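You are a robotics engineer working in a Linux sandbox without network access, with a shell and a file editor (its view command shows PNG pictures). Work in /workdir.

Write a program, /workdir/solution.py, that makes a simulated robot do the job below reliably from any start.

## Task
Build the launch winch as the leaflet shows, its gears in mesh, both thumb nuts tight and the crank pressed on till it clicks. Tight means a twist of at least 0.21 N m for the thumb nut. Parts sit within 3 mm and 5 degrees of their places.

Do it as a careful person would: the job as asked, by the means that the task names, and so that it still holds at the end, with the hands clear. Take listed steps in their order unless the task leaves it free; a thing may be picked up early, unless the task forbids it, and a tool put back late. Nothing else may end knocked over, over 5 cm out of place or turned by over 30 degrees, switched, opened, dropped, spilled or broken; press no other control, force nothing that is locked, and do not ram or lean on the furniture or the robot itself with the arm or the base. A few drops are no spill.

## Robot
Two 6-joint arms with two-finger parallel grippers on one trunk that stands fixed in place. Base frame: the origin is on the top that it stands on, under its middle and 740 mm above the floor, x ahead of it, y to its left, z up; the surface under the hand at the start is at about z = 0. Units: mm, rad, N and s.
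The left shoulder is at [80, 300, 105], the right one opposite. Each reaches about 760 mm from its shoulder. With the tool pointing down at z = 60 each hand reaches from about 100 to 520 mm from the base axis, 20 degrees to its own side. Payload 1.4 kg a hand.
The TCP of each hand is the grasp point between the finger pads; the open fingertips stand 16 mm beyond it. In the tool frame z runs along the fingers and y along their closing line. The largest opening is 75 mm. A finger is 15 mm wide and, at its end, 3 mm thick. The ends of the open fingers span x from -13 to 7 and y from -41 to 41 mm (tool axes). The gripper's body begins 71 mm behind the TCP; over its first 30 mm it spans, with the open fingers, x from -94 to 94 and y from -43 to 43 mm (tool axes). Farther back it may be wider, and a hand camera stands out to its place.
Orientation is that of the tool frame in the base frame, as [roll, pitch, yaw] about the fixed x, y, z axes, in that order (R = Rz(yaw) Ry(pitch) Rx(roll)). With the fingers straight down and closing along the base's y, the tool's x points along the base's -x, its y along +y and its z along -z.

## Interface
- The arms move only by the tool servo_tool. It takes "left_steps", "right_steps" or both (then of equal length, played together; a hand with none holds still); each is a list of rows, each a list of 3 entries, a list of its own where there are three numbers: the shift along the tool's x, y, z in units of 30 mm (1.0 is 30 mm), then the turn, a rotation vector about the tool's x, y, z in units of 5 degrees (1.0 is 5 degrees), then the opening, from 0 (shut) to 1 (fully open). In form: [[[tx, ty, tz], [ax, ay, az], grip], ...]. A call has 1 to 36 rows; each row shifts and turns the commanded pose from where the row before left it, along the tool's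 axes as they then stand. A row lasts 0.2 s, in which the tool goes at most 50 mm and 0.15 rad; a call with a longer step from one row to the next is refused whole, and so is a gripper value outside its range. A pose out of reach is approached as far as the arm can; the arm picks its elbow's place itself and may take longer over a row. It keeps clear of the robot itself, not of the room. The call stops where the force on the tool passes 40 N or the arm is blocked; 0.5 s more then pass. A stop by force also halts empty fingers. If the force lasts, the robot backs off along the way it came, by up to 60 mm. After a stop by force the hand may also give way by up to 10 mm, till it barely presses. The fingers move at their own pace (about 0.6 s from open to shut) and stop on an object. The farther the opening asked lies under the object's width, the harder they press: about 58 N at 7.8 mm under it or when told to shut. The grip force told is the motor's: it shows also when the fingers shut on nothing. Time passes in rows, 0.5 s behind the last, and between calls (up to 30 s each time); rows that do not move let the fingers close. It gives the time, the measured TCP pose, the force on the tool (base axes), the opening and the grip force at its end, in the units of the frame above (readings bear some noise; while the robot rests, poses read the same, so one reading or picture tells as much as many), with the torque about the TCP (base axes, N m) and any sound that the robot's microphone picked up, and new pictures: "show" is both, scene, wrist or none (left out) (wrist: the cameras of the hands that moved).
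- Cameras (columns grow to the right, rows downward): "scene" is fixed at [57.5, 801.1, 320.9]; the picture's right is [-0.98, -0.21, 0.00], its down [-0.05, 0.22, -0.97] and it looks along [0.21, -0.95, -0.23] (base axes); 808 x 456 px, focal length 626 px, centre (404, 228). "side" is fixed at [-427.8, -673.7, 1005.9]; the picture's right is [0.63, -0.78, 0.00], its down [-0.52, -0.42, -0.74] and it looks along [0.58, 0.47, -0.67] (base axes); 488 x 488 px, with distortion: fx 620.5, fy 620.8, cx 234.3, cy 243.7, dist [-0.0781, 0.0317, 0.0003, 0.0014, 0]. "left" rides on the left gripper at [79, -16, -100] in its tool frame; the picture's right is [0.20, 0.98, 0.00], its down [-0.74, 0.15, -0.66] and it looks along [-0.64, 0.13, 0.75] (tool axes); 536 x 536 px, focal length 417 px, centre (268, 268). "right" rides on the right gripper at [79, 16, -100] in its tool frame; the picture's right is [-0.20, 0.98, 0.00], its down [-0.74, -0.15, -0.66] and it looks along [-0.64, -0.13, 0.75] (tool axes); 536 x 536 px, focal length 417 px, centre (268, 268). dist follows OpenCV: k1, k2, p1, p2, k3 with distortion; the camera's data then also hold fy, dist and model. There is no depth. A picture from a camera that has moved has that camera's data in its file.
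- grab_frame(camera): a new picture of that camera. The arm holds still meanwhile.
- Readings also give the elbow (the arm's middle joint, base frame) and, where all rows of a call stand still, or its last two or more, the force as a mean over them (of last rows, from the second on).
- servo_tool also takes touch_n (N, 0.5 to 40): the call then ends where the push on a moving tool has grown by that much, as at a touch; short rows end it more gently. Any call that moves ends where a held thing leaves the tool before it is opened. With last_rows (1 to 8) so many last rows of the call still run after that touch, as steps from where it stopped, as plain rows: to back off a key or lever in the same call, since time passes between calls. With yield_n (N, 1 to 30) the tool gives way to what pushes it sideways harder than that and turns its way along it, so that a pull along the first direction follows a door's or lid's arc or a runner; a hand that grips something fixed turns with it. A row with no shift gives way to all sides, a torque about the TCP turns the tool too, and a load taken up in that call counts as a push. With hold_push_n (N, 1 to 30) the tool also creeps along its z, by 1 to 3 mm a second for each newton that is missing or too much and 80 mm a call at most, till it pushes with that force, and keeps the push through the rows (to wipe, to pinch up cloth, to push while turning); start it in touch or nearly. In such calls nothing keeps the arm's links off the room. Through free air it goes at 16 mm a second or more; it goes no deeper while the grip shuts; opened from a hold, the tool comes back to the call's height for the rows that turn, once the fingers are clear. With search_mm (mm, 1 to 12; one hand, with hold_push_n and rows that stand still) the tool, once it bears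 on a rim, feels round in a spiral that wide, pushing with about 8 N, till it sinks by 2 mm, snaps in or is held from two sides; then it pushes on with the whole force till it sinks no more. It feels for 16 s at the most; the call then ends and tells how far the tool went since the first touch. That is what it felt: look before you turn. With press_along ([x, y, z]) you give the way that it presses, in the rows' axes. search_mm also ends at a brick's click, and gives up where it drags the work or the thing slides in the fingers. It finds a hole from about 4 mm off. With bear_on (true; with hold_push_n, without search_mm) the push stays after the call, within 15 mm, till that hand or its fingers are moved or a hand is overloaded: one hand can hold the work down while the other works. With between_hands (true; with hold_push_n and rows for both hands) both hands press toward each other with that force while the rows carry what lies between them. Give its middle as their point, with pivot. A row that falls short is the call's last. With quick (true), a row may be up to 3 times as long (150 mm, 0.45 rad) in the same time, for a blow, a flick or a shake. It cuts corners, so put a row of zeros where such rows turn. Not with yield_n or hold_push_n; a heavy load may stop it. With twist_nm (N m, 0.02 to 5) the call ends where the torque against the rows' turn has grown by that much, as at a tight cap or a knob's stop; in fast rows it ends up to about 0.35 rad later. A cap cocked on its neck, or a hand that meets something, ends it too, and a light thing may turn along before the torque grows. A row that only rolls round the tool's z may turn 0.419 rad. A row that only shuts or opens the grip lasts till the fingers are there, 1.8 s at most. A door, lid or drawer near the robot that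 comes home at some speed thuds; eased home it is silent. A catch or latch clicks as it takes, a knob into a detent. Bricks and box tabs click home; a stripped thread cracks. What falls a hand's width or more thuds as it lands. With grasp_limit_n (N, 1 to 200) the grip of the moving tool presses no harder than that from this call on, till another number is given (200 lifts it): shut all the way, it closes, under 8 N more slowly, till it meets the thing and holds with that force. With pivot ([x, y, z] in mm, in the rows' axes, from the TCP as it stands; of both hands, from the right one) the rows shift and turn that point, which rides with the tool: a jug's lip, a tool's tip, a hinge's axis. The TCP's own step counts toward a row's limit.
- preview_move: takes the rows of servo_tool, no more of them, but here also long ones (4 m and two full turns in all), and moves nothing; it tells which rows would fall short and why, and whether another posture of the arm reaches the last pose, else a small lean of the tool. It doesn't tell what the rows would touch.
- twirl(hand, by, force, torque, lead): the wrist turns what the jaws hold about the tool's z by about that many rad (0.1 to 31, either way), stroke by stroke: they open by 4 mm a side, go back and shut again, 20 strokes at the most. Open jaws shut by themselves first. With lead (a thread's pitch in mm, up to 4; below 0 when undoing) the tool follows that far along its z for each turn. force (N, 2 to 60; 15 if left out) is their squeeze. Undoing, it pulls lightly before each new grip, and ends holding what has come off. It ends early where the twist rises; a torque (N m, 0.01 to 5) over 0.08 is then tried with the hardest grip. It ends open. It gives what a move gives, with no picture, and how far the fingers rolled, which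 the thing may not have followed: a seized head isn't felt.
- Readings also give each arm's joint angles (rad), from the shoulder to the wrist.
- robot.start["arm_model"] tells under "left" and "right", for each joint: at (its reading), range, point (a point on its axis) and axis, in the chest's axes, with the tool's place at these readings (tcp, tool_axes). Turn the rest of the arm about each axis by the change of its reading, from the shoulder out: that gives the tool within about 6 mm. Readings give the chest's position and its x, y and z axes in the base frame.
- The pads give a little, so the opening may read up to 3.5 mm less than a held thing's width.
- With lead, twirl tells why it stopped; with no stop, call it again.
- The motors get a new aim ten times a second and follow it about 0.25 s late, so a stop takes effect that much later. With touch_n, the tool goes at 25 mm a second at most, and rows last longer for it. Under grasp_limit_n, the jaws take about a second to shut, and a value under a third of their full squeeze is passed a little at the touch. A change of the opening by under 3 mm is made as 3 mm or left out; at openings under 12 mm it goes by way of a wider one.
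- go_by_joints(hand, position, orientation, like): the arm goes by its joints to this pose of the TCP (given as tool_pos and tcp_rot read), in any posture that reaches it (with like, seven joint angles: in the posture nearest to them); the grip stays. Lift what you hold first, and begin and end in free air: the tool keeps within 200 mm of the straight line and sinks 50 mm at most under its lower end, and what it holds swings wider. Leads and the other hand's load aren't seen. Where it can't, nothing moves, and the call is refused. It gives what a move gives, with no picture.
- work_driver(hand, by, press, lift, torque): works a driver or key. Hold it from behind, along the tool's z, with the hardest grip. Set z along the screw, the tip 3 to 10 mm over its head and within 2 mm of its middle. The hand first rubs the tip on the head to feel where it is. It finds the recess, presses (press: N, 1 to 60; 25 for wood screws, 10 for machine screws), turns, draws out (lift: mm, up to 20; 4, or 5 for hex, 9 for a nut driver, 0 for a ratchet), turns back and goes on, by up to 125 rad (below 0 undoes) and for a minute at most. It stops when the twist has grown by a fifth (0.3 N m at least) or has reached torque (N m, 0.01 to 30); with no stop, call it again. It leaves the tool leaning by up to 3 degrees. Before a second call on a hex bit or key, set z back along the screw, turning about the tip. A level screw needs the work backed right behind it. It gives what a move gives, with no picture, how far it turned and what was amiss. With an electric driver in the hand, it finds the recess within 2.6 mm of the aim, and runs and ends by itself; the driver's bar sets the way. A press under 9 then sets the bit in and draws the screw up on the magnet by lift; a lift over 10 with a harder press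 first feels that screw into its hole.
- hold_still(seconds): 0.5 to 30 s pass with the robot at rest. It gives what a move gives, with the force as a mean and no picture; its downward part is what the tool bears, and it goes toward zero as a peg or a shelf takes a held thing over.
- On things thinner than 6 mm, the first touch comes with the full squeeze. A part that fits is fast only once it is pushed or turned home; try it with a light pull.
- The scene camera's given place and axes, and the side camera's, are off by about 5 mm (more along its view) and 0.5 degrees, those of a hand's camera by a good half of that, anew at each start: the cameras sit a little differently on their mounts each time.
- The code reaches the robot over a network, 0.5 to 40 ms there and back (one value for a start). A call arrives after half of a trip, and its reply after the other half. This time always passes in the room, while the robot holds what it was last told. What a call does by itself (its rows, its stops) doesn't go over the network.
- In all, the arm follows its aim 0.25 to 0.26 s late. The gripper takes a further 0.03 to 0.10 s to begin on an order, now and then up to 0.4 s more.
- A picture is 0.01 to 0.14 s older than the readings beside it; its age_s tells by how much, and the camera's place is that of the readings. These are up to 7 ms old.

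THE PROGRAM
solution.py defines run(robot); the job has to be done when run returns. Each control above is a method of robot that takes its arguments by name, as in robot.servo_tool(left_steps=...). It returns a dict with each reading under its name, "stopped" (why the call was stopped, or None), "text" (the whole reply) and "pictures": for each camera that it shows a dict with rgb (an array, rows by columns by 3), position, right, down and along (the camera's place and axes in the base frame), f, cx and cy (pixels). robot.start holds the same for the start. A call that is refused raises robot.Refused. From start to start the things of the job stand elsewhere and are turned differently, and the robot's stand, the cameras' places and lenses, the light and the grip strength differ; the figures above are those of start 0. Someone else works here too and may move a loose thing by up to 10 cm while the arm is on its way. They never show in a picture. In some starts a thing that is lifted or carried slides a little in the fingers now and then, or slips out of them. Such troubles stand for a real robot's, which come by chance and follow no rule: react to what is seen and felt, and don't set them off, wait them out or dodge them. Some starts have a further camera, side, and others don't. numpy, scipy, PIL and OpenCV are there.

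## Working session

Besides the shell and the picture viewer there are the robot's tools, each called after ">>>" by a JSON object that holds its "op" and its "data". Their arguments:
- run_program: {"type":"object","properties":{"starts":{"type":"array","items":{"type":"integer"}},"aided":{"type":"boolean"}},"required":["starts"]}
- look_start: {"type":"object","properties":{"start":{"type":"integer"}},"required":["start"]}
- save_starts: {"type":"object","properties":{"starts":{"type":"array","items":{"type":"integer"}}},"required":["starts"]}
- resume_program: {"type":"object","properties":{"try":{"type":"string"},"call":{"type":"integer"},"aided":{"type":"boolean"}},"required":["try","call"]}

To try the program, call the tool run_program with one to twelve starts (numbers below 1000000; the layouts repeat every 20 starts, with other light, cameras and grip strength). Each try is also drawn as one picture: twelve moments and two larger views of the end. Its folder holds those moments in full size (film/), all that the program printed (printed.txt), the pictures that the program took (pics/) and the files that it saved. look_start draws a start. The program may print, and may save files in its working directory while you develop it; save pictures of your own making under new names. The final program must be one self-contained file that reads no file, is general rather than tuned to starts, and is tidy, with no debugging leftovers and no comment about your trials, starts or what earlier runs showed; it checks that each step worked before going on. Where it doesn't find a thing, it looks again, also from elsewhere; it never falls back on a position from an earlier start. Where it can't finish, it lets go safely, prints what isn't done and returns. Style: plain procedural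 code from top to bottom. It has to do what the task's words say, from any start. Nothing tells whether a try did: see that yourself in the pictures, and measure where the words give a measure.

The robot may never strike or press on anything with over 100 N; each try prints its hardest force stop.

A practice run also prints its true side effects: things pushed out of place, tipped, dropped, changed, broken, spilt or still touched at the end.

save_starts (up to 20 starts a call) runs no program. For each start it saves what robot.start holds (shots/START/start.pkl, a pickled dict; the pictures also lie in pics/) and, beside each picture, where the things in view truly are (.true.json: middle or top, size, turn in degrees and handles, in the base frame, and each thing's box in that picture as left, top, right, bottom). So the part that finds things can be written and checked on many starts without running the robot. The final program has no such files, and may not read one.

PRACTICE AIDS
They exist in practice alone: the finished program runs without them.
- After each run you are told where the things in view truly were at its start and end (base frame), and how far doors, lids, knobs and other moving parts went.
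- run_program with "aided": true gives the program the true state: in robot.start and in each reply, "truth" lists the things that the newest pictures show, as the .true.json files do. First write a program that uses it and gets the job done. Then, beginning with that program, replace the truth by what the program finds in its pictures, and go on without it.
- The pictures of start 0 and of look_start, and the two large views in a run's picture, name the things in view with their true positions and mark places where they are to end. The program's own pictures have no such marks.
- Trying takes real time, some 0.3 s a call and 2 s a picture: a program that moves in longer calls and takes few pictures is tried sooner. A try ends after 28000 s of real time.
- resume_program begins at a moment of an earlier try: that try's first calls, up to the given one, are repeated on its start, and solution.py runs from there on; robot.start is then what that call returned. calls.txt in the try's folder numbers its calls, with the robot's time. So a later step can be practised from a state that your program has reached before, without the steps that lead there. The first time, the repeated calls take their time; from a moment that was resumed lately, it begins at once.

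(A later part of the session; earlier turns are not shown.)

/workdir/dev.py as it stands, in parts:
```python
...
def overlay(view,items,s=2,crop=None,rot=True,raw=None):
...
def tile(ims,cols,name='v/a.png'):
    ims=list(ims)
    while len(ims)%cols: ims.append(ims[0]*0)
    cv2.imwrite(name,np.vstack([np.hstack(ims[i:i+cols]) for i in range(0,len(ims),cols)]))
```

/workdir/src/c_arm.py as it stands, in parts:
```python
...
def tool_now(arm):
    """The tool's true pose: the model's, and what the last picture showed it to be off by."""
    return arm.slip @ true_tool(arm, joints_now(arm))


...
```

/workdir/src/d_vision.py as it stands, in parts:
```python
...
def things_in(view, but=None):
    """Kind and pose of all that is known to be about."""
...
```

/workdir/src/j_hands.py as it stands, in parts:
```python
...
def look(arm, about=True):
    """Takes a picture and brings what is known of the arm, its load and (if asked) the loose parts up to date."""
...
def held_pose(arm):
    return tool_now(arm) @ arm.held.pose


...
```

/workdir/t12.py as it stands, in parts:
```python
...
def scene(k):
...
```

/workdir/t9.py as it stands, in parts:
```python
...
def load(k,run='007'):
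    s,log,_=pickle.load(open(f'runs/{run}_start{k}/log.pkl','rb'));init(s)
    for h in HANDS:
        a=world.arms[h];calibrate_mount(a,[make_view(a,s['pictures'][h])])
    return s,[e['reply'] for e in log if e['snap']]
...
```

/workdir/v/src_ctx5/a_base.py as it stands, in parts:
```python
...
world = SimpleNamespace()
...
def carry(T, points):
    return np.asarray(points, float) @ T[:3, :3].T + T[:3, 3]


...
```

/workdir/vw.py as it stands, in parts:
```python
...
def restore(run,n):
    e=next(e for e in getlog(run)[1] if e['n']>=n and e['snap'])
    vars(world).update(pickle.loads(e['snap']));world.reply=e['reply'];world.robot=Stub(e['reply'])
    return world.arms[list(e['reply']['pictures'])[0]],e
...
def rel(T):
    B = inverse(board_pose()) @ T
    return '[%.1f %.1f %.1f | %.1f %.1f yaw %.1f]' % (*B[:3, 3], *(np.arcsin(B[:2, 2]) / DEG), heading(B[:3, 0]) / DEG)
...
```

View /workdir/runs/017_start22/film.png

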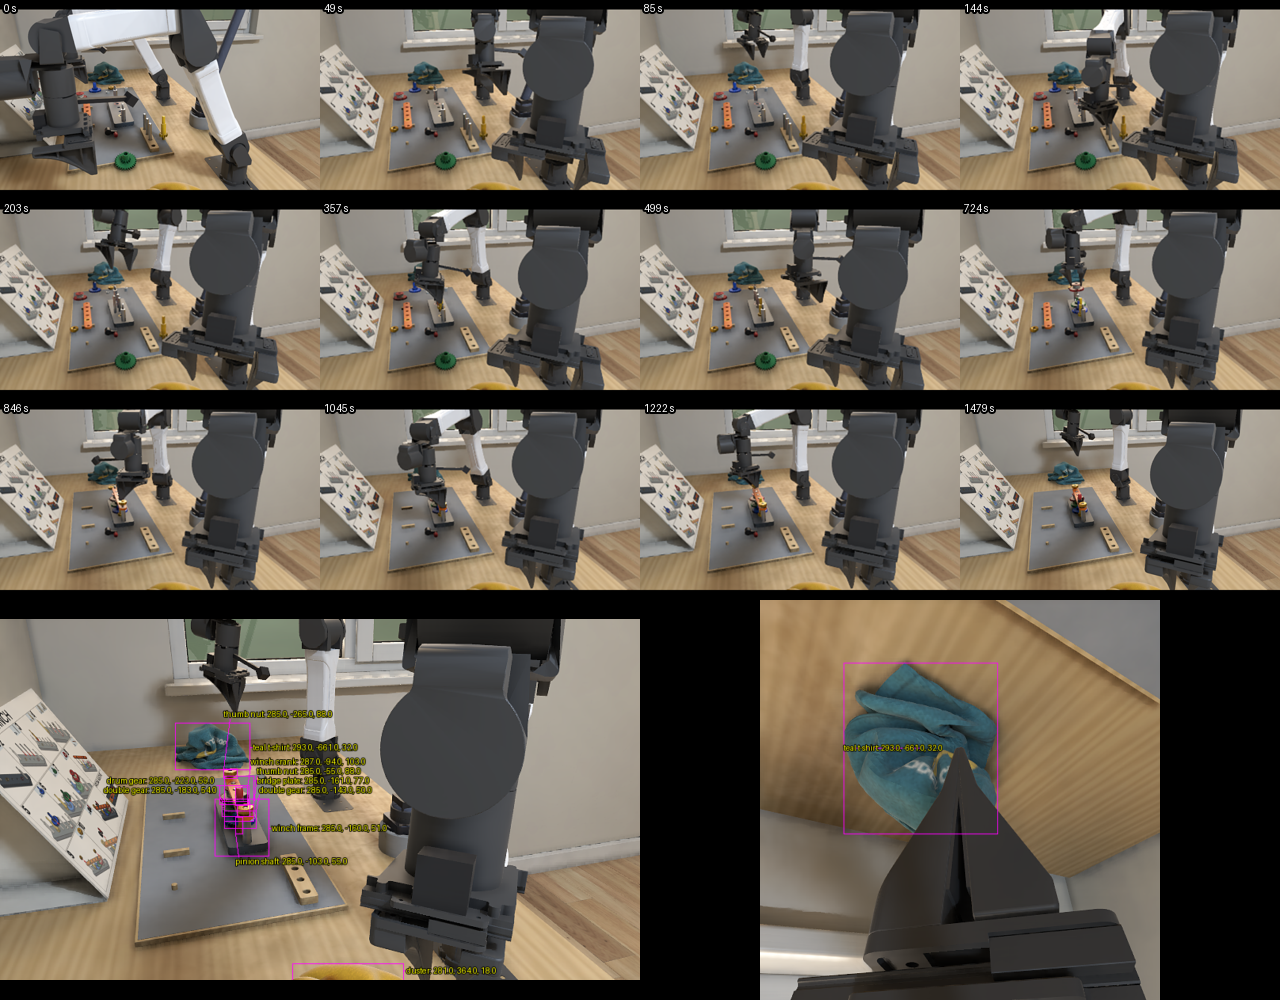

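```bash
cd /workdir && ./tr 017_start39 725 833 140 | awk 'NR<75'
```

```text
#725 glide err [-0.28 0.24 -1.44] 0.4deg F[-0.4 0.6 -0.8] w40.8
#725 === STEP crank 57.0
#725 plan crank [119.9 160.9 20.5 | -46.1 43.7 yaw -134.3] left cost 5.2 lean 31
#726 follow r [-2.6 -379.0 184.6 | 7.7 -9.1 yaw 130.3] miss 5.6 F[-0.7 1.5 -0.5] w40.8
#727 follow l [80.3 171.6 66.9 | 19.6 -23.6 yaw 138.8] miss 2.9 F[0.6 -0.7 -0.4] w43.0
#728 look l pic 216 reg tool [77.6 174.8 66.4 | 20.0 -23.2 yaw 138.6]
#728 plan crank [116.8 161.4 22.6 | -46.0 44.0 yaw -134.1] left cost 4.2 lean 33
#729 glide err [0.18 -0.63 -0.05] 0.4deg F[1.1 -0.1 0.4] w27.0
#730 feel 4 9 err [-0.63 -0.97 -0.04] 0.5deg F[0. 0.2 0.2] w27.0
#731 feel 4 9 err [-0.81 -0.37 0.49] 0.3deg F[-0.9 0.1 1. ] w27.0
#732 feel 4 9 err [0.68 -0.99 0.77] 0.1deg F[-0.2 1.1 0.1] w27.0
#733 feel 4 9 err [-0.21 0.13 -1.18] 0.1deg F[1.4 -0.3 0.6] w27.0
#734 opening 0 F[-1.5 0.9 -0.2] w11.2
#735 look l pic 217 reg held 0.72 [117.2 162.3 23.1 | -46.3 43.7 yaw -133.7]
#736 glide err [0.81 -0.96 -2. ] 0.2deg [118.6 162.1 39.3 | -46.3 43.7 yaw -133.6] F[0. 0.8 -1.3] w11.4
#737 glide err [0.34 -0.05 -0.25] 0.2deg [119.8 163.0 61.1 | -46.5 43.5 yaw -133.4] F[-0.3 0.7 -1.3] w11.4
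#738 follow l [-1.9 79.8 156.4 | 56.6 0.1 yaw -0.1] miss 3.2 F[0.9 2. -0.2] w11.4
#739 look l pic 218 reg held 0.85 [-0.7 60.3 124.0 | 5.1 1.0 yaw 76.4]
#740 follow l [-2.5 79.5 154.3 | 60.9 -0.3 yaw -0.2] miss 1.4 F[0.9 -0.2 -0.2] w11.2
#741 look l pic 219 reg held 0.94 [1.1 58.9 119.7 | -0.2 -0.5 yaw 74.5]
#742 feel 4 8 err [0.58 -0.72 0.66] 0.5deg [0.8 56.3 111.2 | -0.4 -0.1 yaw 74.3] F[1.5 1.2 0.1] w11.2
#743 look l pic 220 reg held 0.89 [0.7 56.3 110.9 | -0.4 -0.2 yaw 74.3]
#744 feel 4 8 err [0.15 0.03 1.68] 0.4deg [0.3 57.1 106.3 | -0.3 -0.0 yaw 74.2] F[0. 0.3 0.1] w11.2
#745 look l pic 221 reg held 0.78 [0.4 57.0 106.5 | -0.5 -0.1 yaw 74.4]
#746 feel 4 8 err [0.23 -0.23 3.36] 0.9deg [0.9 56.8 104.5 | -1.0 -0.0 yaw 74.4] F[0.9 0.4 1.9] w11.2
#747 look l pic 222 reg held 0.85 [1.0 56.5 103.9 | 0.2 0.0 yaw 75.3]
#748 feel 4 8 err [1.19 -0.18 3.31] 0.8deg [1.9 56.6 103.5 | -0.7 0.1 yaw 75.3] F[-1.1 0.2 4.1] w11.2
#749 look l pic 223 reg held 0.84 [2.5 56.4 102.8 | -0.7 0.2 yaw 75.3]
#750 feel 4 8 err [0.78 -0.58 2.35] 1.2deg [2.2 56.1 102.2 | -1.3 0.4 yaw 75.4] F[-0.2 3.3 4. ] w11.2
#751 look l pic 224 reg held 0.74 [2.4 56.3 102.6 | -1.4 0.4 yaw 75.3]
#752 feel 4 8 err [0.65 -0.02 2.57] 1.2deg [1.9 56.4 102.0 | -1.3 0.8 yaw 75.5] F[-0.4 1. 5. ] w11.2
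#753 look l pic 225 reg held 0.68 [2.5 56.4 102.5 | -1.5 0.8 yaw 75.6]
#754 feel 4 8 err [0.53 -0.03 2.61] 1.2deg [1.8 56.5 102.0 | -1.4 0.8 yaw 75.5] F[0.1 -0.2 4.9] w11.2
#755 look l pic 226 reg held 0.69 [2.3 56.5 102.8 | -1.5 0.8 yaw 75.6]
#756 feel 4 8 err [0.13 -0.23 3.36] 0.5deg [0.9 56.7 102.5 | -0.8 0.1 yaw 75.5] F[2.2 1.5 5.2] w11.2
#757 look l pic 227 reg held 0.72 [1.2 56.5 102.9 | -0.9 0.2 yaw 75.5]
#758 feel 1.5 6 TOUCH err [0.37 0.4 15.51] 3.3deg [3.6 56.5 105.7 | -4.1 0.9 yaw 75.6] F[-0.4 0.8 2.8] w11.2
#759 look l pic 228 reg held 0.72 [2.3 56.4 103.4 | -3.7 0.6 yaw 76.0]
#760 glide err [-0.05 0.29 -3.66] 0.3deg [2.0 56.7 110.7 | -3.3 0.5 yaw 75.9] F[-0.8 -0.1 -1.3] w11.2
#761 look l pic 229 reg held 0.75 [1.8 56.8 110.5 | -3.1 0.5 yaw 76.0]
#762 feel 4 8 err [-0.48 0.53 0.38] 0.3deg [-0.5 57.3 111.1 | 0.0 0.3 yaw 76.0] F[-0.9 -0.1 -1.2] w11.2
#763 look l pic 230 reg held 0.73 [-1.1 57.1 110.2 | 0.5 0.2 yaw 76.0]
#764 feel 4 8 err [0.49 0.2 1.87] 0.5deg [0.2 57.4 106.4 | 0.5 -0.2 yaw 76.1] F[-0.9 0.8 1.1] w11.2
#765 look l pic 231 reg held 0.71 [0.4 57.3 106.5 | 0.4 -0.2 yaw 76.0]
#766 feel 4 8 err [-0.37 -0.66 -0.26] 0.2deg [-0.4 56.5 100.8 | 0.2 -0.2 yaw 75.9] F[0.1 -0.2 1.1] w11.2
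#767 look l pic 232 reg held 0.74 [-0.2 56.6 100.9 | -0.3 -0.2 yaw 75.5]
#768 feel 1.5 6 TOUCH err [0.18 -0.03 11.22] 2.3deg [1.4 56.6 101.0 | -2.6 -0.2 yaw 75.4] F[-1. 0.2 1.2] w11.2
#769 look l pic 233 reg held 0.79 [0.4 56.6 100.9 | -2.0 -0.3 yaw 74.5]
#770 glide err [0.41 -0.02 -1.66] 0.3deg [0.9 56.8 110.2 | -2.1 -0.6 yaw 74.5] F[0.2 -0.2 -2. ] w11.2
#771 look l pic 234 reg held 0.79 [0.6 56.9 109.8 | -1.9 -0.6 yaw 74.6]
#772 feel 4 8 err [-0.52 0.84 0.33] 0.4deg [0.9 57.7 111.0 | -0.1 0.2 yaw 75.0] F[-0.2 0.4 -1.5] w11.2
#773 look l pic 235 reg held 0.78 [1.0 57.6 111.1 | -0.2 0.2 yaw 75.0]
#774 feel 4 8 err [0.9 -0.14 4.77] 0.4deg [2.2 56.7 109.5 | -0.2 0.3 yaw 75.0] F[-0.5 -0.3 0.7] w11.2
#775 look l pic 236 reg held 0.79 [2.5 56.8 109.6 | -0.1 0.4 yaw 75.0]
#776 feel 4 8 err [-0. 0.26 0.43] 0.3deg [1.6 57.1 101.6 | -0.3 0.2 yaw 74.9] F[-0.2 -0.3 2.2] w11.2
#777 look l pic 237 reg held 0.78 [2.1 57.2 102.3 | -0.5 0.2 yaw 75.0]
#778 feel 4 8 err [0.33 -0.11 2.11] 0.6deg [2.1 57.0 102.2 | -0.7 -0.0 yaw 75.0] F[1. 2.4 1.5] w11.2
#779 look l pic 238 reg held 0.72 [2.1 57.0 102.2 | -0.6 0.0 yaw 75.0]
#780 feel 4 8 err [0.95 0.08 2.33] 0.8deg [2.9 57.2 101.9 | -0.9 -0.2 yaw 75.2] F[0.6 1.4 3. ] w11.2
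#781 look l pic 239 reg held 0.72 [2.8 56.8 102.0 | -1.0 -0.2 yaw 75.1]
#782 feel 4 8 err [-0.25 -0.38 2.25] 0.9deg [1.9 56.4 101.5 | -1.2 0.2 yaw 75.0] F[0.5 1.3 3.7] w11.2
#783 look l pic 240 reg held 0.79 [3.1 56.9 102.2 | -1.1 0.2 yaw 75.2]
#784 feel 4 8 err [0.6 0.3 2.47] 0.9deg [2.7 56.9 101.9 | -1.0 0.6 yaw 75.1] F[-0.8 -1.1 5.3] w11.2
#785 look l pic 241 reg held 0.79 [3.0 56.9 102.3 | -1.2 0.7 yaw 75.1]
#786 feel 4 8 err [0.43 -0.25 2.43] 0.5deg [2.4 56.6 101.6 | -0.8 0.3 yaw 75.1] F[-0.2 1.2 6.3] w11.2
#787 look l pic 242 reg held 0.79 [2.9 56.7 102.2 | -0.8 0.4 yaw 75.3]
#788 feel 1.5 6 TOUCH err [-0.19 0.57 14.45] 3.1deg [4.7 57.1 104.5 | -4.0 0.7 yaw 75.3] F[-1.6 0.7 2.4] w11.4
#789 look l pic 243 reg held 0.82 [3.0 56.7 102.6 | -2.0 0.6 yaw 75.8]
#790 glide err [0.82 0. -3.88] 0.3deg [3.7 56.6 109.7 | -1.8 0.7 yaw 75.9] F[0.2 0.3 -0.8] w11.4
#791 look l pic 244 reg held 0.75 [3.5 56.4 109.0 | -1.5 0.8 yaw 76.0]
#792 feel 4 8 err [0.28 -0.68 0.11] 0.9deg [-0.5 58.0 110.4 | 0.0 -0.9 yaw 75.7] F[0. 0.8 -0.9] w11.4
#793 look l pic 245 reg held 0.72 [0.3 58.6 110.7 | -0.1 -0.9 yaw 75.9]
#794 feel 4 8 err [0.05 1.52 1.8 ] 0.3deg [-0.7 59.8 106.3 | 0.2 -0.2 yaw 75.9] F[-0.4 -1.8 0.2] w11.2
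#795 look l pic 246 reg held 0.73 [-0.8 59.7 106.3 | 0.2 -0.3 yaw 75.7]
```

```bash
cd /workdir && export OMP_NUM_THREADS=1; ./tr 017_start39 796 833 125 | grep -v " look "| cut -c1-125; python3 vw.py 017_start39 741,747,759,767,769,809 60 | cut -c1-100
```

```text
#796 feel 4 8 err [-0.54 -0.45 1.36] 0.6deg [-1.4 57.6 102.7 | 0.3 0.5 yaw 75.6] F[-0.4 -0.8 -0.2] w11.2
#798 feel 4 8 err [0.65 0.29 -0.5 ] 0.8deg [0.3 57.9 99.8 | -0.5 0.6 yaw 75.6] F[-1.7 -1. 2.1] w11.2
#800 feel 1.5 6 err [-1. -0.06 2. ] 0.4deg [-1.4 57.7 91.5 | -0.4 0.3 yaw 75.3] F[-0.1 0.7 0.8] w11.2
#802 feel 1.5 7 err [0.53 0.51 8.02] 1.8deg [0.6 58.4 89.8 | -2.2 0.5 yaw 75.3] F[-2.2 1.2 5.5] w11.4
#804 glide err [0.3 0.01 -1.81] 0.1deg [0.1 58.0 90.6 | -1.8 0.5 yaw 74.8] F[-2. 2.3 4.4] w11.2
#805 wiggle None [-0.4 56.7 89.1 | -1.2 0.3 yaw 74.6] F[0.5 2.1 1.3] w11.2
#806 feel 1.5 7 err [0.66 0.86 5.45] 1.6deg [1.4 57.4 87.3 | -2.7 0.5 yaw 75.0] F[-1.3 1.3 6.6] w11.2
#808 glide err [0.31 -0.13 -1.51] 0.2deg [-0.5 57.8 88.7 | 1.7 0.4 yaw 73.7] F[0.1 2.8 3.3] w11.2
#809 wiggle None [-0.7 57.2 88.8 | 1.9 0.3 yaw 73.2] F[0.1 1.1 3.5] w11.4
#810 feel 1.5 7 err [0.01 0.45 6. ] 1.1deg [-0.0 57.5 87.8 | 0.9 0.6 yaw 73.3] F[-1.6 0.2 7.9] w11.4
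#812 glide err [-0.51 -0.19 -1.7 ] 0.1deg [-0.9 57.3 88.6 | 1.3 0.6 yaw 72.3] F[-0.2 1.5 5.3] w11.4
#813 wiggle None [-0.7 57.1 88.6 | 1.5 0.7 yaw 72.0] F[-1.1 1.8 4.7] w11.4
#814 feel 1.5 7 err [0.2 1.11 5.52] 1.4deg [0.5 58.1 87.3 | 0.3 1.0 yaw 72.5] F[0. 1.1 9. ] w11.4
#816 glide err [0.1 -0. -1.61] 0.0deg [0.1 58.1 88.3 | 0.4 1.0 yaw 72.0] F[-1.2 0.6 6.2] w11.4
#817 wiggle None [-0.1 56.9 88.5 | 0.6 0.7 yaw 71.5] F[-0.8 1.4 5.2] w11.4
#818 feel 1.5 7 err [-0.73 0.96 5.53] 1.8deg [0.3 57.6 87.5 | -1.1 1.2 yaw 71.7] F[-1.1 3.1 10.8] w11.4
#820 glide err [0.7 0.39 -1.8 ] 0.1deg [0.7 58.4 88.2 | -1.1 1.3 yaw 71.1] F[-0.7 3. 8.1] w11.4
#821 wiggle None [0.8 57.7 88.3 | -0.7 0.9 yaw 70.8] F[-0.1 2.3 8. ] w11.4
#822 feel 1.5 7 err [-0.75 1.28 5.61] 1.1deg [0.7 58.7 87.5 | -1.7 1.4 yaw 71.1] F[-0.8 2. 11.1] w11.4
#824 glide err [0.19 0. -1.61] 0.0deg [0.7 58.7 88.2 | -1.9 1.4 yaw 71.1] F[-1.6 1.6 10.1] w11.4
#825 wiggle None [0.9 57.2 87.8 | -1.7 1.5 yaw 70.9] F[0.4 1.5 9.6] w11.4
#826 feel 1.5 7 err [-1.29 1.01 5.07] 1.4deg [0.6 58.1 86.9 | -3.0 1.8 yaw 71.1] F[-0.7 2. 12.9] w11.4
#828 glide err [0.2 0.11 -1.61] 0.0deg [-1.5 58.6 88.6 | 1.2 1.8 yaw 69.9] F[0.2 0.2 13.1] w11.4
#829 wiggle None [-1.7 58.1 88.5 | 1.6 2.0 yaw 69.8] F[-0.2 0.3 11.2] w11.4
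#829 ! slide_home the crank does not go home
#829 ! set_in the crank does not go home
#829 ! do_step the crank does not go home
#833 ! follow the arm was stopped: stopped in row 36 (left hand): the held thing left the tool; the commanded pose is now the
#833 ! bring the arm was stopped: stopped in row 36 (left hand): the held thing left the tool; the commanded pose is now the 
#833 ! put_down the arm was stopped: stopped in row 36 (left hand): the held thing left the tool; the commanded pose is now t
#833 ! recover the arm was stopped: stopped in row 36 (left hand): the held thing left the tool; the commanded pose is now th
741 held 0.94 [1.1 58.9 119.7 | -0.2 -0.5 yaw 74.5]
747 held 0.85 [1.0 56.5 103.9 | 0.2 0.0 yaw 75.3]
759 held 0.72 [2.3 56.4 103.4 | -3.7 0.6 yaw 76.0]
767 held 0.74 [-0.2 56.6 100.9 | -0.3 -0.2 yaw 75.5]
769 held 0.79 [0.4 56.6 100.9 | -2.0 -0.3 yaw 74.5]
811 held 0.65 [-0.4 57.6 88.2 | 1.4 0.5 yaw 72.4]
```

View /workdir/v/a.png

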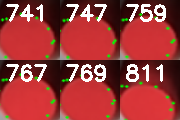

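```bash
cd /workdir && export OMP_NUM_THREADS=1; python3 vw.py 017_start39 747,769,811 230 >/dev/null; sed -n 12,24p dev.py
```

```text
        P,W=visible_edges(view,view.camera,kind,T,[o for o in items if o[1] is not T])
        for x,y in (project(view,view.camera,carry(T,P))+.5)*s-.5:
            cv2.circle(im,(int(x*8),int(y*8)),7,(255,0,255) if 'green' in kind else (0,255,0),-1,cv2.LINE_AA,3)
    if crop is not None:
        c=(project(view,view.camera,np.array(crop[0],float))+.5)*s;im=cv2.getRectSubPix(im,(crop[1],crop[1]),tuple(c))
    return np.ascontiguousarray(im[::-1,::-1]) if rot else im
def tile(ims,cols,name='v/a.png'):
    ims=list(ims)
    while len(ims)%cols: ims.append(ims[0]*0)
    cv2.imwrite(name,np.vstack([np.hstack(ims[i:i+cols]) for i in range(0,len(ims),cols)]))
```

View /workdir/v/a.png

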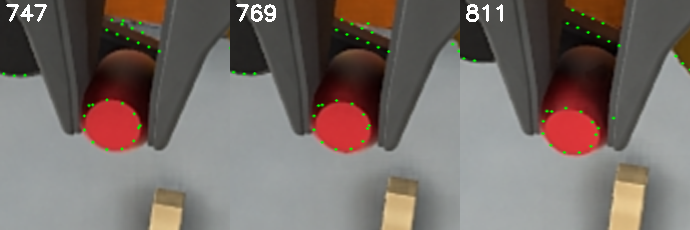

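```bash
cd /workdir && export OMP_NUM_THREADS=1; python3 - <<'E'
from vw import *
ims=[]
for n in (747,811):
    arm,e=restore('017_start39',n);v=look(arm,False)
    ims.append(overlay(v,things_in(v),2,(carry(held_pose(arm),(10,0,12)),480)))
tile(ims,2)
print(rel(tool_now(arm)),arm.held.hold.width)
E
```

```text
[-3.9 80.2 124.4 | 68.2 -0.7 yaw 0.9] 12.8
```

View /workdir/v/a.png

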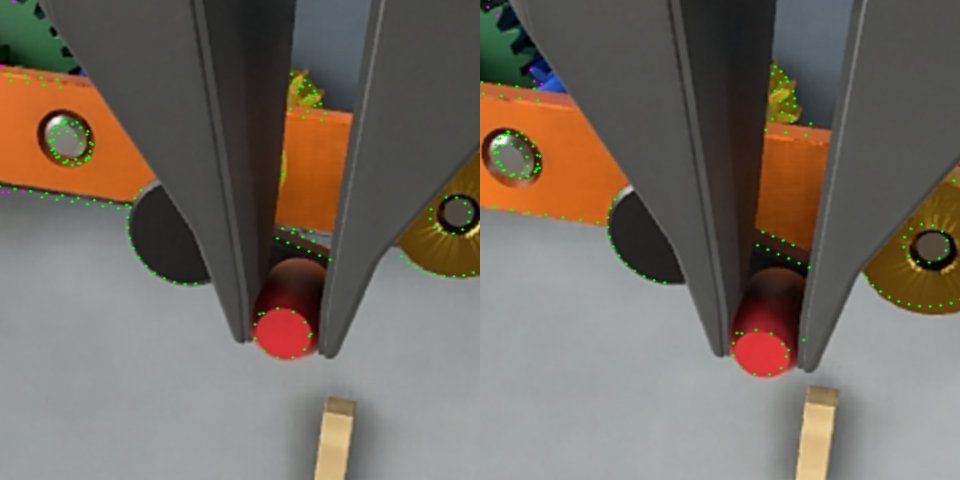

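```bash
cd /workdir && ./tr 017_start22 734 790 125 | grep -v " look .* held\|glide"| cut -c1-118; echo; ./tr 017_start33 727 828 125 | grep -v " look .* held\|glide\|feel 4 9"| cut -c1-118 | awk 'NR<42'
```

```text
#734 === STEP crank 57.0
#734 plan crank [60.2 146.5 21.7 | 2.9 86.8 yaw 177.5] left cost 6.0 lean 35
#735 follow r [-48.4 -329.5 184.4 | 7.8 -9.0 yaw 130.9] miss 2.4 F[0.5 -0.6 -0.1] w41.0
#736 follow l [41.4 183.8 66.4 | -3.9 -35.3 yaw 89.0] miss 4.4 F[-1.4 1. -0.6] w42.9
#737 look l pic 201 reg tool [39.4 187.0 64.8 | -4.0 -34.6 yaw 89.9]
#737 plan crank [60.2 149.2 22.1 | 2.5 87.5 yaw 177.5] left cost 4.8 lean 34
#739 feel 4 9 err [1.07 -2.83 1.25] 0.6deg F[0.5 -0.5 1.2] w26.9
#740 feel 4 9 err [-0.51 -0.76 0.87] 0.7deg F[0.8 0.2 0.8] w26.9
#741 feel 4 9 err [-0.43 0.36 -0.77] 0.5deg F[-1.2 1.1 0.4] w26.9
#742 feel 4 9 err [-0.33 0.36 -1.07] 0.2deg F[0.7 0.8 2. ] w26.9
#743 opening 0 F[-1.8 1.3 -0.1] w11.5
#747 follow l [-4.1 78.9 157.1 | 55.2 2.1 yaw 2.5] miss 3.5 F[0.2 0.4 -0.5] w11.5
#749 feel 4 8 err [1.2 0.08 -0.03] 0.5deg [0.9 57.3 110.4 | 0.2 -0.4 yaw 78.1] F[0.4 0.3 0.2] w11.5
#751 feel 4 8 err [-0.86 -0.46 0.18] 0.3deg [-0.8 56.6 104.7 | -0.2 -0.2 yaw 78.0] F[-0.3 -1.2 0.1] w11.5
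#753 feel 4 8 err [-0.49 -0.42 0.08] 0.2deg [-0.5 56.6 101.2 | -0.2 -0.1 yaw 77.8] F[-0.5 0.3 0.8] w11.5
#755 feel 4 8 err [0.07 0.26 -0.01] 0.2deg [0.0 57.1 100.1 | -0.2 -0.0 yaw 77.8] F[-0.2 -1.6 0. ] w11.5
#757 feel 1.5 6 err [0.97 0.09 7.41] 1.4deg [1.6 56.8 97.2 | -1.6 0.2 yaw 77.9] F[-1.8 0.3 4.2] w11.5
#761 feel 4 8 err [-0.11 -0.38 -0.67] 0.5deg [-0.1 56.9 103.8 | -0.1 -0.5 yaw 77.5] F[-0.2 0.4 -1.1] w11.5
#763 feel 4 8 err [-0.86 -1.31 0.05] 0.3deg [-0.2 55.9 101.1 | -0.9 -0.4 yaw 75.1] F[-0.9 -0.9 -1.3] w11.5
#765 feel 4 8 err [0.13 1.28 0.49] 0.2deg [-0.1 57.9 100.6 | -0.1 -0.0 yaw 74.9] F[0. -2.5 -0.4] w11.5
#767 feel 4 8 err [-0.14 0.71 0.77] 0.1deg [-0.1 58.0 100.4 | -0.1 -0.0 yaw 74.9] F[-0.5 -1.3 0.2] w11.5
#769 feel 4 8 err [0.24 0.59 0.76] 0.2deg [0.3 57.8 99.9 | -0.1 -0.0 yaw 75.0] F[1. 1.7 0.2] w11.5
#771 feel 1.5 6 err [-0.3 0.62 2.11] 0.4deg [-0.1 58.1 91.9 | -0.1 0.4 yaw 75.0] F[0.6 -0.6 0. ] w11.5
#773 feel 1.5 7 err [0.11 -0.99 3.71] 0.8deg [0.9 57.1 85.4 | -0.9 0.5 yaw 75.2] F[-1.7 2.1 3.6] w11.5
#776 opening 19.8 F[0.6 1. -0.4] w19.5
#778 look l pic 217 reg tool [-4.5 76.8 144.3 | 55.2 2.4 yaw 2.7]
#778 check crank True 0.81 [-0.2 56.8 85.0 | 0.2 0.4 yaw 75.6]
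#779 follow l [-64.7 653.3 184.3 | 7.5 9.3 yaw -129.0] miss 6.3 F[0. 0.5 -0.1] w19.5
#780 follow r [-1.4 57.0 157.3 | 8.0 0.1 yaw -179.0] miss 2.6 F[-1. -0.1 -1.5] w41.0
#781 opening 0 F[-0.8 -1.5 -0.9] w0.0
#782 look r pic 218 reg tool [-2.9 57.1 157.7 | 7.7 0.3 yaw -179.0]
#783 feel 4 8 err [1.27 0.05 1.03] 0.4deg F[0.9 0. 0.5] w0.0
#784 look r pic 219 reg tool [-0.9 58.1 136.1 | 7.6 0.3 yaw -179.0]
#785 feel 4 8 err [0.17 -0.07 -0.68] 0.3deg F[2. 0.8 -0.1] w0.0
#786 look r pic 220 reg tool [-1.0 56.4 124.5 | 7.8 -0.2 yaw -179.0]
#787 feel 4 8 err [-0.29 -0.49 0. ] 0.3deg F[1.9 0.9 1.3] w0.0
#788 HEARD heard: snap stopped in row 13 (right hand): the force on the
#788 feel 1.5 24 TOUCH err [-1.58 -0.87 30.95] 0.8deg F[-0.3 0.1 5.8] w0.0
#790 follow r [-48.2 -329.6 184.3 | 7.8 -9.0 yaw 131.0] miss 3.7 F[0.1 -1.4 0. ] w0.0

#727 === STEP crank 57.0
#727 plan crank [95.7 -68.8 20.1 | -60.7 29.3 yaw -119.5] None
#727 plan crank [95.7 -68.8 20.1 | -60.7 29.3 yaw -119.5] right cost 5.1 lean 7
#727 plan crank [95.7 -68.8 20.1 | -60.7 29.3 yaw -119.5] right cost 4.6 lean 7
#727 plan crank [95.7 -68.8 20.1 | -60.7 29.3 yaw -119.5] right cost 5.6 lean 7
#727 plan crank [95.7 -68.8 20.1 | -60.7 29.3 yaw -119.5] right cost 5.7 lean 7
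#727 relay ('right', '[94.5 -161.3 19.3 | -86.0 3.8 yaw -94.0]')
#728 follow r [88.1 -65.9 69.2 | 2.7 7.1 yaw -119.4] miss 5.9 F[-0.8 0.2 1.7] w47.2
#729 look r pic 196 reg tool [87.4 -71.1 71.3 | 2.7 6.0 yaw -120.6]
#729 plan crank [95.9 -67.8 21.1 | -59.8 30.2 yaw -120.5] right cost 4.1 lean 8
#735 opening 0 F[0.3 -0.5 -0.2] w17.5
#739 follow r [85.1 -161.9 51.4 | -1.1 -0.3 yaw -94.0] miss 2.7 F[2.5 0.9 0. ] w17.5
#741 feel 4 8 err [-2.48 -0.19 2.17] 0.3deg [92.5 -159.2 29.4 | -84.8 5.0 yaw -95.3] F[0.2 0.6 0.3] w17.5
#742 feel 1.5 5 TOUCH err [-0.84 -0.71 6.49] 0.3deg [91.7 -160.0 19.7 | -84.6 5.3 yaw -95.5] F[-1.5 0.1 0.9] w17.5
#744 opening 24.6 F[0.5 0.9 -0.7] w24.5
#746 look r pic 199 reg tool [85.0 -160.2 67.8 | -0.9 0.2 yaw -94.4]
#746 plan crank [92.4 -163.1 20.8 | -81.2 8.3 yaw -99.2] right cost 5.9 lean 31
#747 follow r [53.4 -181.2 66.3 | 31.0 -3.4 yaw 170.9] miss 4.5 F[1.5 0.1 0.4] w42.5
#748 look r pic 200 reg tool [51.2 -183.5 68.1 | 30.2 -4.0 yaw 171.9]
#748 plan crank [90.5 -162.8 21.9 | -79.2 10.8 yaw -100.9] right cost 5.7 lean 25
#754 opening 0 F[0.1 -0.3 -0.1] w11.5
#758 follow r [3.0 80.3 154.5 | 62.5 -14.6 yaw -16.8] miss 4.0 F[0.2 -2.2 0.7] w11.5
#760 feel 4 8 err [1.12 -0.82 2.62] 0.4deg [1.1 56.0 113.3 | 0.2 0.2 yaw 59.5] F[-0.8 0.3 0.4] w11.5
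#762 feel 4 8 err [1. 0.36 -0.69] 0.8deg [0.9 56.9 104.2 | 0.2 0.8 yaw 59.6] F[-1. 0.1 0.8] w11.5
#764 feel 4 8 err [0.48 0.18 0.19] 0.3deg [0.7 57.0 101.4 | 0.1 0.5 yaw 59.5] F[1.5 -0.2 0.7] w11.5
#766 feel 1.5 6 err [-0.01 -1.33 8.82] 2.6deg [2.1 55.2 98.7 | -2.5 1.4 yaw 59.6] F[-2.5 -0.1 4.3] w11.5
#770 feel 4 8 err [0.29 -0.85 1.05] 0.5deg [0.8 56.2 102.0 | -0.6 -0.3 yaw 59.1] F[0.5 0.1 -0.9] w11.5
#772 feel 4 8 err [-0.03 1.85 1.78] 0.2deg [0.3 58.6 101.9 | -0.3 0.0 yaw 59.2] F[0.7 -0.9 -0.7] w11.5
#774 feel 4 8 err [-0.11 -0.83 -0.03] 0.4deg [0.0 56.2 99.7 | 0.0 0.4 yaw 59.1] F[0.7 -0.2 0.1] w11.5
#776 feel 1.5 6 TOUCH err [-0.4 0.01 9.19] 2.7deg [1.1 55.4 99.3 | -2.2 1.9 yaw 59.5] F[0.2 0.6 0. ] w11.5
#780 feel 4 8 err [-0.61 -0.56 1.3 ] 0.4deg [0.5 56.5 105.9 | -0.1 -0.0 yaw 59.1] F[-0.2 -0.9 0.2] w11.5
#782 feel 4 8 err [1.08 0.17 1.82] 0.5deg [2.3 57.4 102.7 | -0.4 -0.4 yaw 59.0] F[-0.8 0.6 1.4] w11.5
#784 feel 4 8 err [0.41 0.59 0.23] 0.2deg [1.8 57.7 100.4 | 0.1 -0.1 yaw 59.0] F[0. -0.8 0.9] w11.5
#786 feel 4 8 err [-0.42 0.64 0.66] 0.3deg [0.9 57.8 100.3 | 0.3 0.0 yaw 59.3] F[0.8 -1.1 -0.1] w11.5
#788 feel 1.5 6 TOUCH err [-0.21 -0.09 9.14] 2.7deg [2.3 56.1 99.4 | -1.7 1.8 yaw 59.5] F[1. -1. 0.5] w11.5
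#792 feel 4 8 err [0.02 0.05 1.94] 0.4deg [-0.5 58.3 112.4 | -0.2 -0.3 yaw 59.4] F[0.1 1.6 -0.6] w11.5
#794 feel 4 8 err [-0.16 -1.11 0.44] 0.6deg [-0.9 56.7 105.3 | 0.3 0.5 yaw 59.4] F[-1.2 -0.4 0.1] w11.5
#796 feel 4 8 err [0.62 -0.11 0.06] 0.3deg [-0.0 57.8 101.1 | -0.1 -0.1 yaw 59.4] F[0.3 -1. 0.8] w11.5
#798 feel 1.5 6 err [-1.14 1.1 0.54] 0.9deg [-1.3 58.2 90.5 | 0.4 0.7 yaw 59.4] F[0. -0.9 0.4] w11.5
#800 feel 1.5 7 err [0.6 -1.17 5.7 ] 1.5deg [0.2 57.1 87.3 | -1.2 1.0 yaw 59.3] F[-1.1 0.2 5.1] w11.5
#803 wiggle None [-1.3 57.4 88.4 | -1.3 0.7 yaw 59.0] F[0.4 1.4 2.9] w11.5
```

```bash
cd /workdir && export OMP_NUM_THREADS=1; python3 - <<'E'
from vw import *
for k in (15,2):
  for f in glob.glob(f'shots/{k}/pics/*scene.true.json'):
    j=json.load(open(f));j=j if isinstance(j,list) else j.get('things',j)
    print([t for t in j if 'crank' in t['name']])
ims=[]
for run,n in (('017_start22',778),('017_start22',784),('017_start22',786),('017_start33',822),('017_start22',737),('017_start39',728)):
    arm,e=restore(run,n);v=look(arm,True)
    c=[p for p in world.parts if p.kind=='crank'][0];print(e['n'],rel(c.pose),c.merit)
    ims.append(overlay(v,[('crank',c.pose)],3,(carry(c.pose,(10,0,18)),400)))
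tile(ims,3)
E
```

```text
[{'name': 'winch crank', 'centre': [420.0, 132.0, 29.0], 'size': [41.0, 22.0, 39.0], 'yaw': -60.0, 'tilt': 0, 'foot_top_z': [9.0, 48.0], 'box': [408, 258, 429, 278]}]
[{'name': 'winch crank', 'centre': [337.0, 6.0, 19.0], 'size': [41.0, 22.0, 39.0], 'yaw': 178.0, 'tilt': 91, 'foot_top_z': [4.0, 34.0], 'box': [366, 310, 388, 339]}]
778 [0.0 57.0 84.6 | 0.0 -0.0 yaw 75.1] 0.58
784 [-0.2 56.8 85.0 | 0.2 0.4 yaw 75.6] 0.8107309413399103
786 [-0.2 56.8 85.0 | 0.2 0.4 yaw 75.6] 0.8107309413399103
822 [-0.1 56.6 86.5 | 1.0 0.8 yaw 61.9] 0.9104192775468152
737 [60.2 149.2 22.1 | 2.5 87.5 yaw 177.5] 0.8514372170127562
728 [116.8 161.4 22.6 | -46.0 44.0 yaw -134.1] 0.8665420904213272
```

View /workdir/v/a.png

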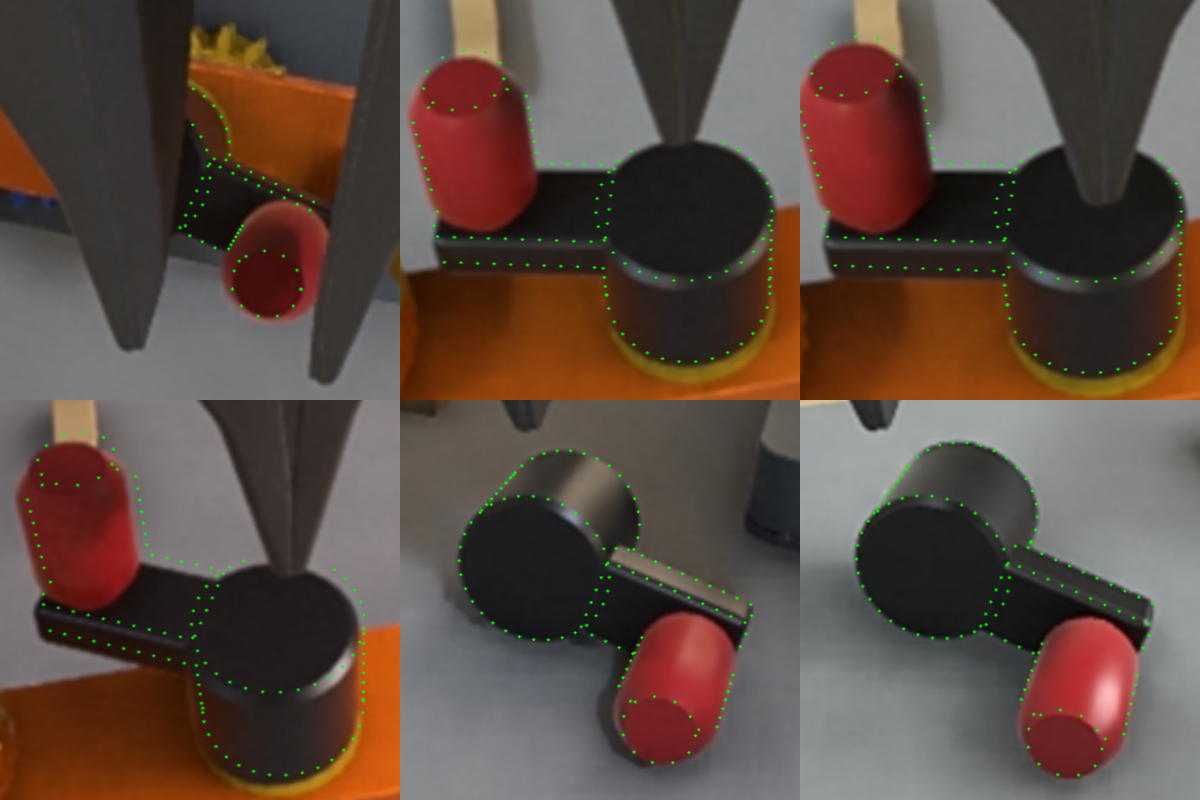

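```bash
cd /workdir && sed -n '/^def visible_edges/,$p' src/d_vision.py
```

```text
def visible_edges(view, camera, kind, T, others):
    """Those edges of a thing that the camera should see, in the thing's axes."""
    eye = camera[:3, 3]
    points, ways = edges_of(kind, T, eye)
    held = view.arm.held and view.arm.held.kind == kind
    keep = before_hand(view, camera, carry(T, points)) if held else in_sight(view, project(view, camera, carry(T, points)))
    points, ways = points[keep], ways[keep]
    for other, at, margin in [(kind, T, -0.15)] + [(other, at, 0.7) for other, at in others]:
        if len(points):
            keep = ~hidden_by(other, at, eye, carry(T, points), margin)
            points, ways = points[keep], ways[keep]
    return points, ways


def calibrate_mount(arm, views):
    """Finds how the camera sits on the hand, from the outline of the open fingers."""
    def gripper_edges(view):
        inward = -SIDE[arm.hand]
        lines = [(RAIL + inward * 9 * Y, RAIL + inward * 30 * Y, 10), (SLIDER - inward * 12 * Y, SLIDER - inward * 2 * Y, 6)]
        for side in (1, -1):
            for a, b, count in (('tip_back', 'knuckle', 14), ('knuckle', 'back', 14), ('tip_near', 'tip_far', 6),
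                                ('tip_far', 'pad_far', 10), ('pad_far', 'flank_far', 14), ('tip_near', 'tip_back', 2)):
                lines.append((*finger_corners((a, b), side, view.opening), count))
        points = np.vstack([np.linspace(0.9 * a + 0.1 * b, 0.1 * a + 0.9 * b, count) for a, b, count in lines])
        ways = np.vstack([np.tile(unit(b - a), (count, 1)) for a, b, count in lines])
        keep = (np.abs(project(view, arm.mount, points) - view.centre) < view.centre - 20).all(1)
        return points[keep], ways[keep]

    def sights(T):
        return [(view, np.eye(4), *gripper_edges(view)) for view in views]

    edges = [gripper_edges(view) for view in views]
    trials = []
    for step in [(x, y, z) for x, y in grid(7, 1) for z in (-8, -4, 0, 4, 8)]:
        mount = arm.mount @ pose(step)
        trials.append((sum(edge_score(view, *pixels_and_normals(view, mount, *edge), np.zeros((1, 2)))[0]
                           for view, edge in zip(views[:2], edges)), step))
    start, centre = inverse(arm.mount @ pose(max(trials)[1])), inverse(arm.mount)
    doubt = np.diag(np.r_[np.full(3, 3.0), np.full(3, 0.25 * DEG)] ** 2)
    T, _, found = fit_edges(sights, start, doubt, (8, 6, 4, 3, 2, 2), centre)
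    arm.mount = inverse(T)
    return found


def board_in_camera(view, state, joints):
    arm = view.arm
    return inverse(true_tool(arm, joints, state[arm.states]) @ camera_mount(arm, state[arm.states])) @ board_pose(state)


def register(view, starts=None):
    """Measures the camera's pose against the board and corrects the arm's model with it (a Kalman step)."""
    place_view(view)
    expected = board_in_camera(view, world.state, view.joints)
    by_state = np.zeros((6, len(world.state)))
    for i in [*range(len(world.state))[view.arm.states], -4, -3, -2, -1]:
        state = world.state.copy()
        state[i] += 1e-4
        by_state[:, i] = offset(expected, board_in_camera(view, state, view.joints)) / 1e-4
    by_joint = np.array([offset(expected, board_in_camera(view, world.state, view.joints + step))
                         for step in np.diag(JOINT_NOISE)]).T
    doubt = by_state @ world.doubt @ by_state.T + by_joint @ by_joint.T + np.diag([0.02] * 3 + [2e-7] * 3)
    board, things = board_pose(), things_in(view)[1:]
    warmth = SimpleNamespace(focal=view.focal, centre=view.centre,
                             tones=12 * np.log(view.tones[..., 0] / view.tones[..., 2]))

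    def frame_sights(T):
        return [(view, np.eye(4), *visible_edges(view, board @ inverse(T), 'frame', board, things))]

    def sights(T):
        border = visible_edges(view, board @ inverse(T), 'mat', board, things + [('frame', board)])
        return frame_sights(T) + [(warmth, np.eye(4), *border)]

    if starts:
        starts = [fit_edges(frame_sights, T, doubt, (6, 5, 4, 3), expected)[0] for T in starts]
        reaches = (10, 6, 4, 3, 2, 2)
    else:
        (_, _, points, ways), (_, _, border, _) = sights(expected)
        every = np.vstack([points, border])
        if len(every) < 12:
            return 0.0
        spread = np.array([project(view, inverse(nudged(expected, step)), every) for step in np.linalg.cholesky(doubt).T])
        spread -= project(view, inverse(expected), every)
        reach = np.clip(3 * np.median(np.sqrt((spread ** 2).sum((0, 2)))), 4, 70)
        starts, reaches = [expected], (reach, max(3, reach / 2), 3, 2, 2)
        if reach > 7 and len(points) > 100:
            starts, reaches = [best_shift(view, expected, points, ways, reach, 2)[1]], (10, 8, 6, 5, 4, 3, 2, 2)
        elif reach > 20:
            return 0.0
    T, left, found = max((fit_edges(sights, T, doubt, reaches, expected) for T in starts), key=lambda fit: fit[2])
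    change = offset(expected, T)
    if found < (0.5 if reaches[0] < 10 else 0.7) or change @ np.linalg.solve(doubt, change) > 60:
        return 0.0
    gain = world.doubt @ by_state.T @ np.linalg.inv(doubt)
    world.state = world.state + gain @ change
    world.doubt = world.doubt - gain @ (doubt - left) @ gain.T
    view.camera = board_pose() @ inverse(T)
    for part in world.parts:
        part.pose = board_pose() @ inverse(board) @ part.pose
    return found
```

```bash
cd /workdir && sed -n '/^def pixels_and_normals/,/^def visible_edges/p' src/d_vision.py | head -110
```

```text
def pixels_and_normals(view, camera, points, ways):
    pixels = project(view, camera, points)
    along = unit(project(view, camera, points + 0.1 * ways) - pixels)
    return pixels, along[:, ::-1] * [-1, 1]


def nearest_edges(view, pixels, normals, reach):
    """For each pixel, how far along its normal the likeliest edge lies, and how strong it is."""
    steps = np.arange(-reach - 1, reach + 1.01, 0.5)
    line = pixels[:, None] + steps[None, :, None] * normals[:, None]
    along = (normals[:, ::-1] * [1, -1])[:, None]
    profile = sum(sample(view.tones, line + k * along) for k in (-1, 0, 1)) / 3
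    rise = profile[:, 2:] - profile[:, :-2]
    slope = np.linalg.norm(rise, axis=2) if rise.ndim == 3 else np.maximum(rise, 0)
    steps = steps[2:-2]
    peaks = (slope[:, 1:-1] >= slope[:, :-2]) & (slope[:, 1:-1] > slope[:, 2:])
    merit = slope[:, 1:-1] * peaks * np.exp(-0.8 * (steps / reach) ** 2)
    best, rows = merit.argmax(1), np.arange(len(pixels))
    before, top, after = (slope[rows, best + k] for k in range(3))
    fine = np.clip(0.25 * (before - after) / np.minimum(before - 2 * top + after, -1e-6), -0.3, 0.3)
    return steps[best] + fine, top * peaks.any(1)


def edge_score(view, pixels, normals, shifts):
    """How well edges show at these pixels, for each shift of them all."""
    spots = pixels[None] + shifts[:, None]
    step = np.linalg.norm(sample(view.tones, spots + normals) - sample(view.tones, spots - normals), axis=2)
    return np.average(np.minimum(step, 1.5), axis=1, weights=rarity(normals) + 1e-9)


def grid(reach, step):
    steps = np.arange(-reach, reach + 1e-6, step)
    return np.stack(np.meshgrid(steps, steps), -1).reshape(-1, 2)


def best_shift(view, T, points, ways, reach, step):
    """Swings a pose round the camera to where its edges show best; gives the score and the pose, in camera axes."""
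    pixels, normals = pixels_and_normals(view, inverse(T), points, ways)
    shifts = grid(reach, step)
    scores = edge_score(view, pixels, normals, shifts)
    before, after = (np.r_[(pixels.mean(0) + shift - view.centre) / view.focal, 1] for shift in (0, shifts[scores.argmax()]))
    return scores.max(), pose(turn=np.cross(unit(before), unit(after))) @ T


def rarity(normals):
    """Weights that let the few edges across a long thing count as much as the many along it."""
    return ((normals @ np.linalg.inv(normals.T @ normals + 3 * np.eye(2))) * normals).sum(1)


def fit_edges(sights, start, doubt, reaches, centre=None):
    """Moves a pose till the edges that ride on it lie on the pictures' edges.

    sights(T) lists (view, camera, points, directions), the last two in T's axes. doubt is the
    covariance of the pose round its centre. Gives the pose, its covariance and the share of edges found.
    """
    centre = start if centre is None else centre
    T, belief, found = start, np.linalg.inv(doubt), 0.0
    information = belief
    for reach in reaches:
        seen = [sight for sight in sights(T) if len(sight[2])]
        if not seen:
            return T, doubt, 0.0
        slopes, gaps, strengths, sides = [], [], [], []
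        for view, camera, points, ways in seen:
            pixels, normals = pixels_and_normals(view, inverse(T) @ camera, points, ways)
            gap, strength = nearest_edges(view, pixels, normals, reach)
            moved = [project(view, inverse(nudged(T, step)) @ camera, points) for step in np.eye(6) * 1e-4]
            slopes.append((((np.array(moved) - pixels) * normals).sum(2) / 1e-4).T)
            gaps.append(gap)
            strengths.append(strength)
            sides.append(normals)
        slopes, gaps, strengths = np.vstack(slopes), np.concatenate(gaps), np.concatenate(strengths)
        trust = np.clip((strengths - 0.15) / 0.7, 0, 1) / max(1.0, reach / 3) ** 2
        step, home = np.zeros(6), offset(T, centre)
        for scale in (reach, reach / 2, reach / 3, reach / 4):
            weights = trust / (1 + ((gaps - slopes @ step) / max(scale, 0.5)) ** 2) ** 2
            information = belief + slopes.T @ (slopes * weights[:, None])
            step = np.linalg.solve(information, slopes.T @ (weights * gaps) + belief @ home)
        T = nudged(T, step)
        found = np.average((np.abs(gaps - slopes @ step) < 1.0) & (strengths > 0.25), weights=rarity(np.vstack(sides)))
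    return T, np.linalg.inv(information), found


def things_in(view, but=None):
    """Kind and pose of all that is known to be about."""
    things = [('frame', board_pose())] if world.board_found else []
    things += [(part.kind, part.pose) for part in world.parts if part is not but]
    held = view.arm.held
    if held and held is not but:
        things.append((held.kind, view.camera @ inverse(camera_mount(view.arm)) @ held.pose))
    return things


def visible_edges(view, camera, kind, T, others):
```

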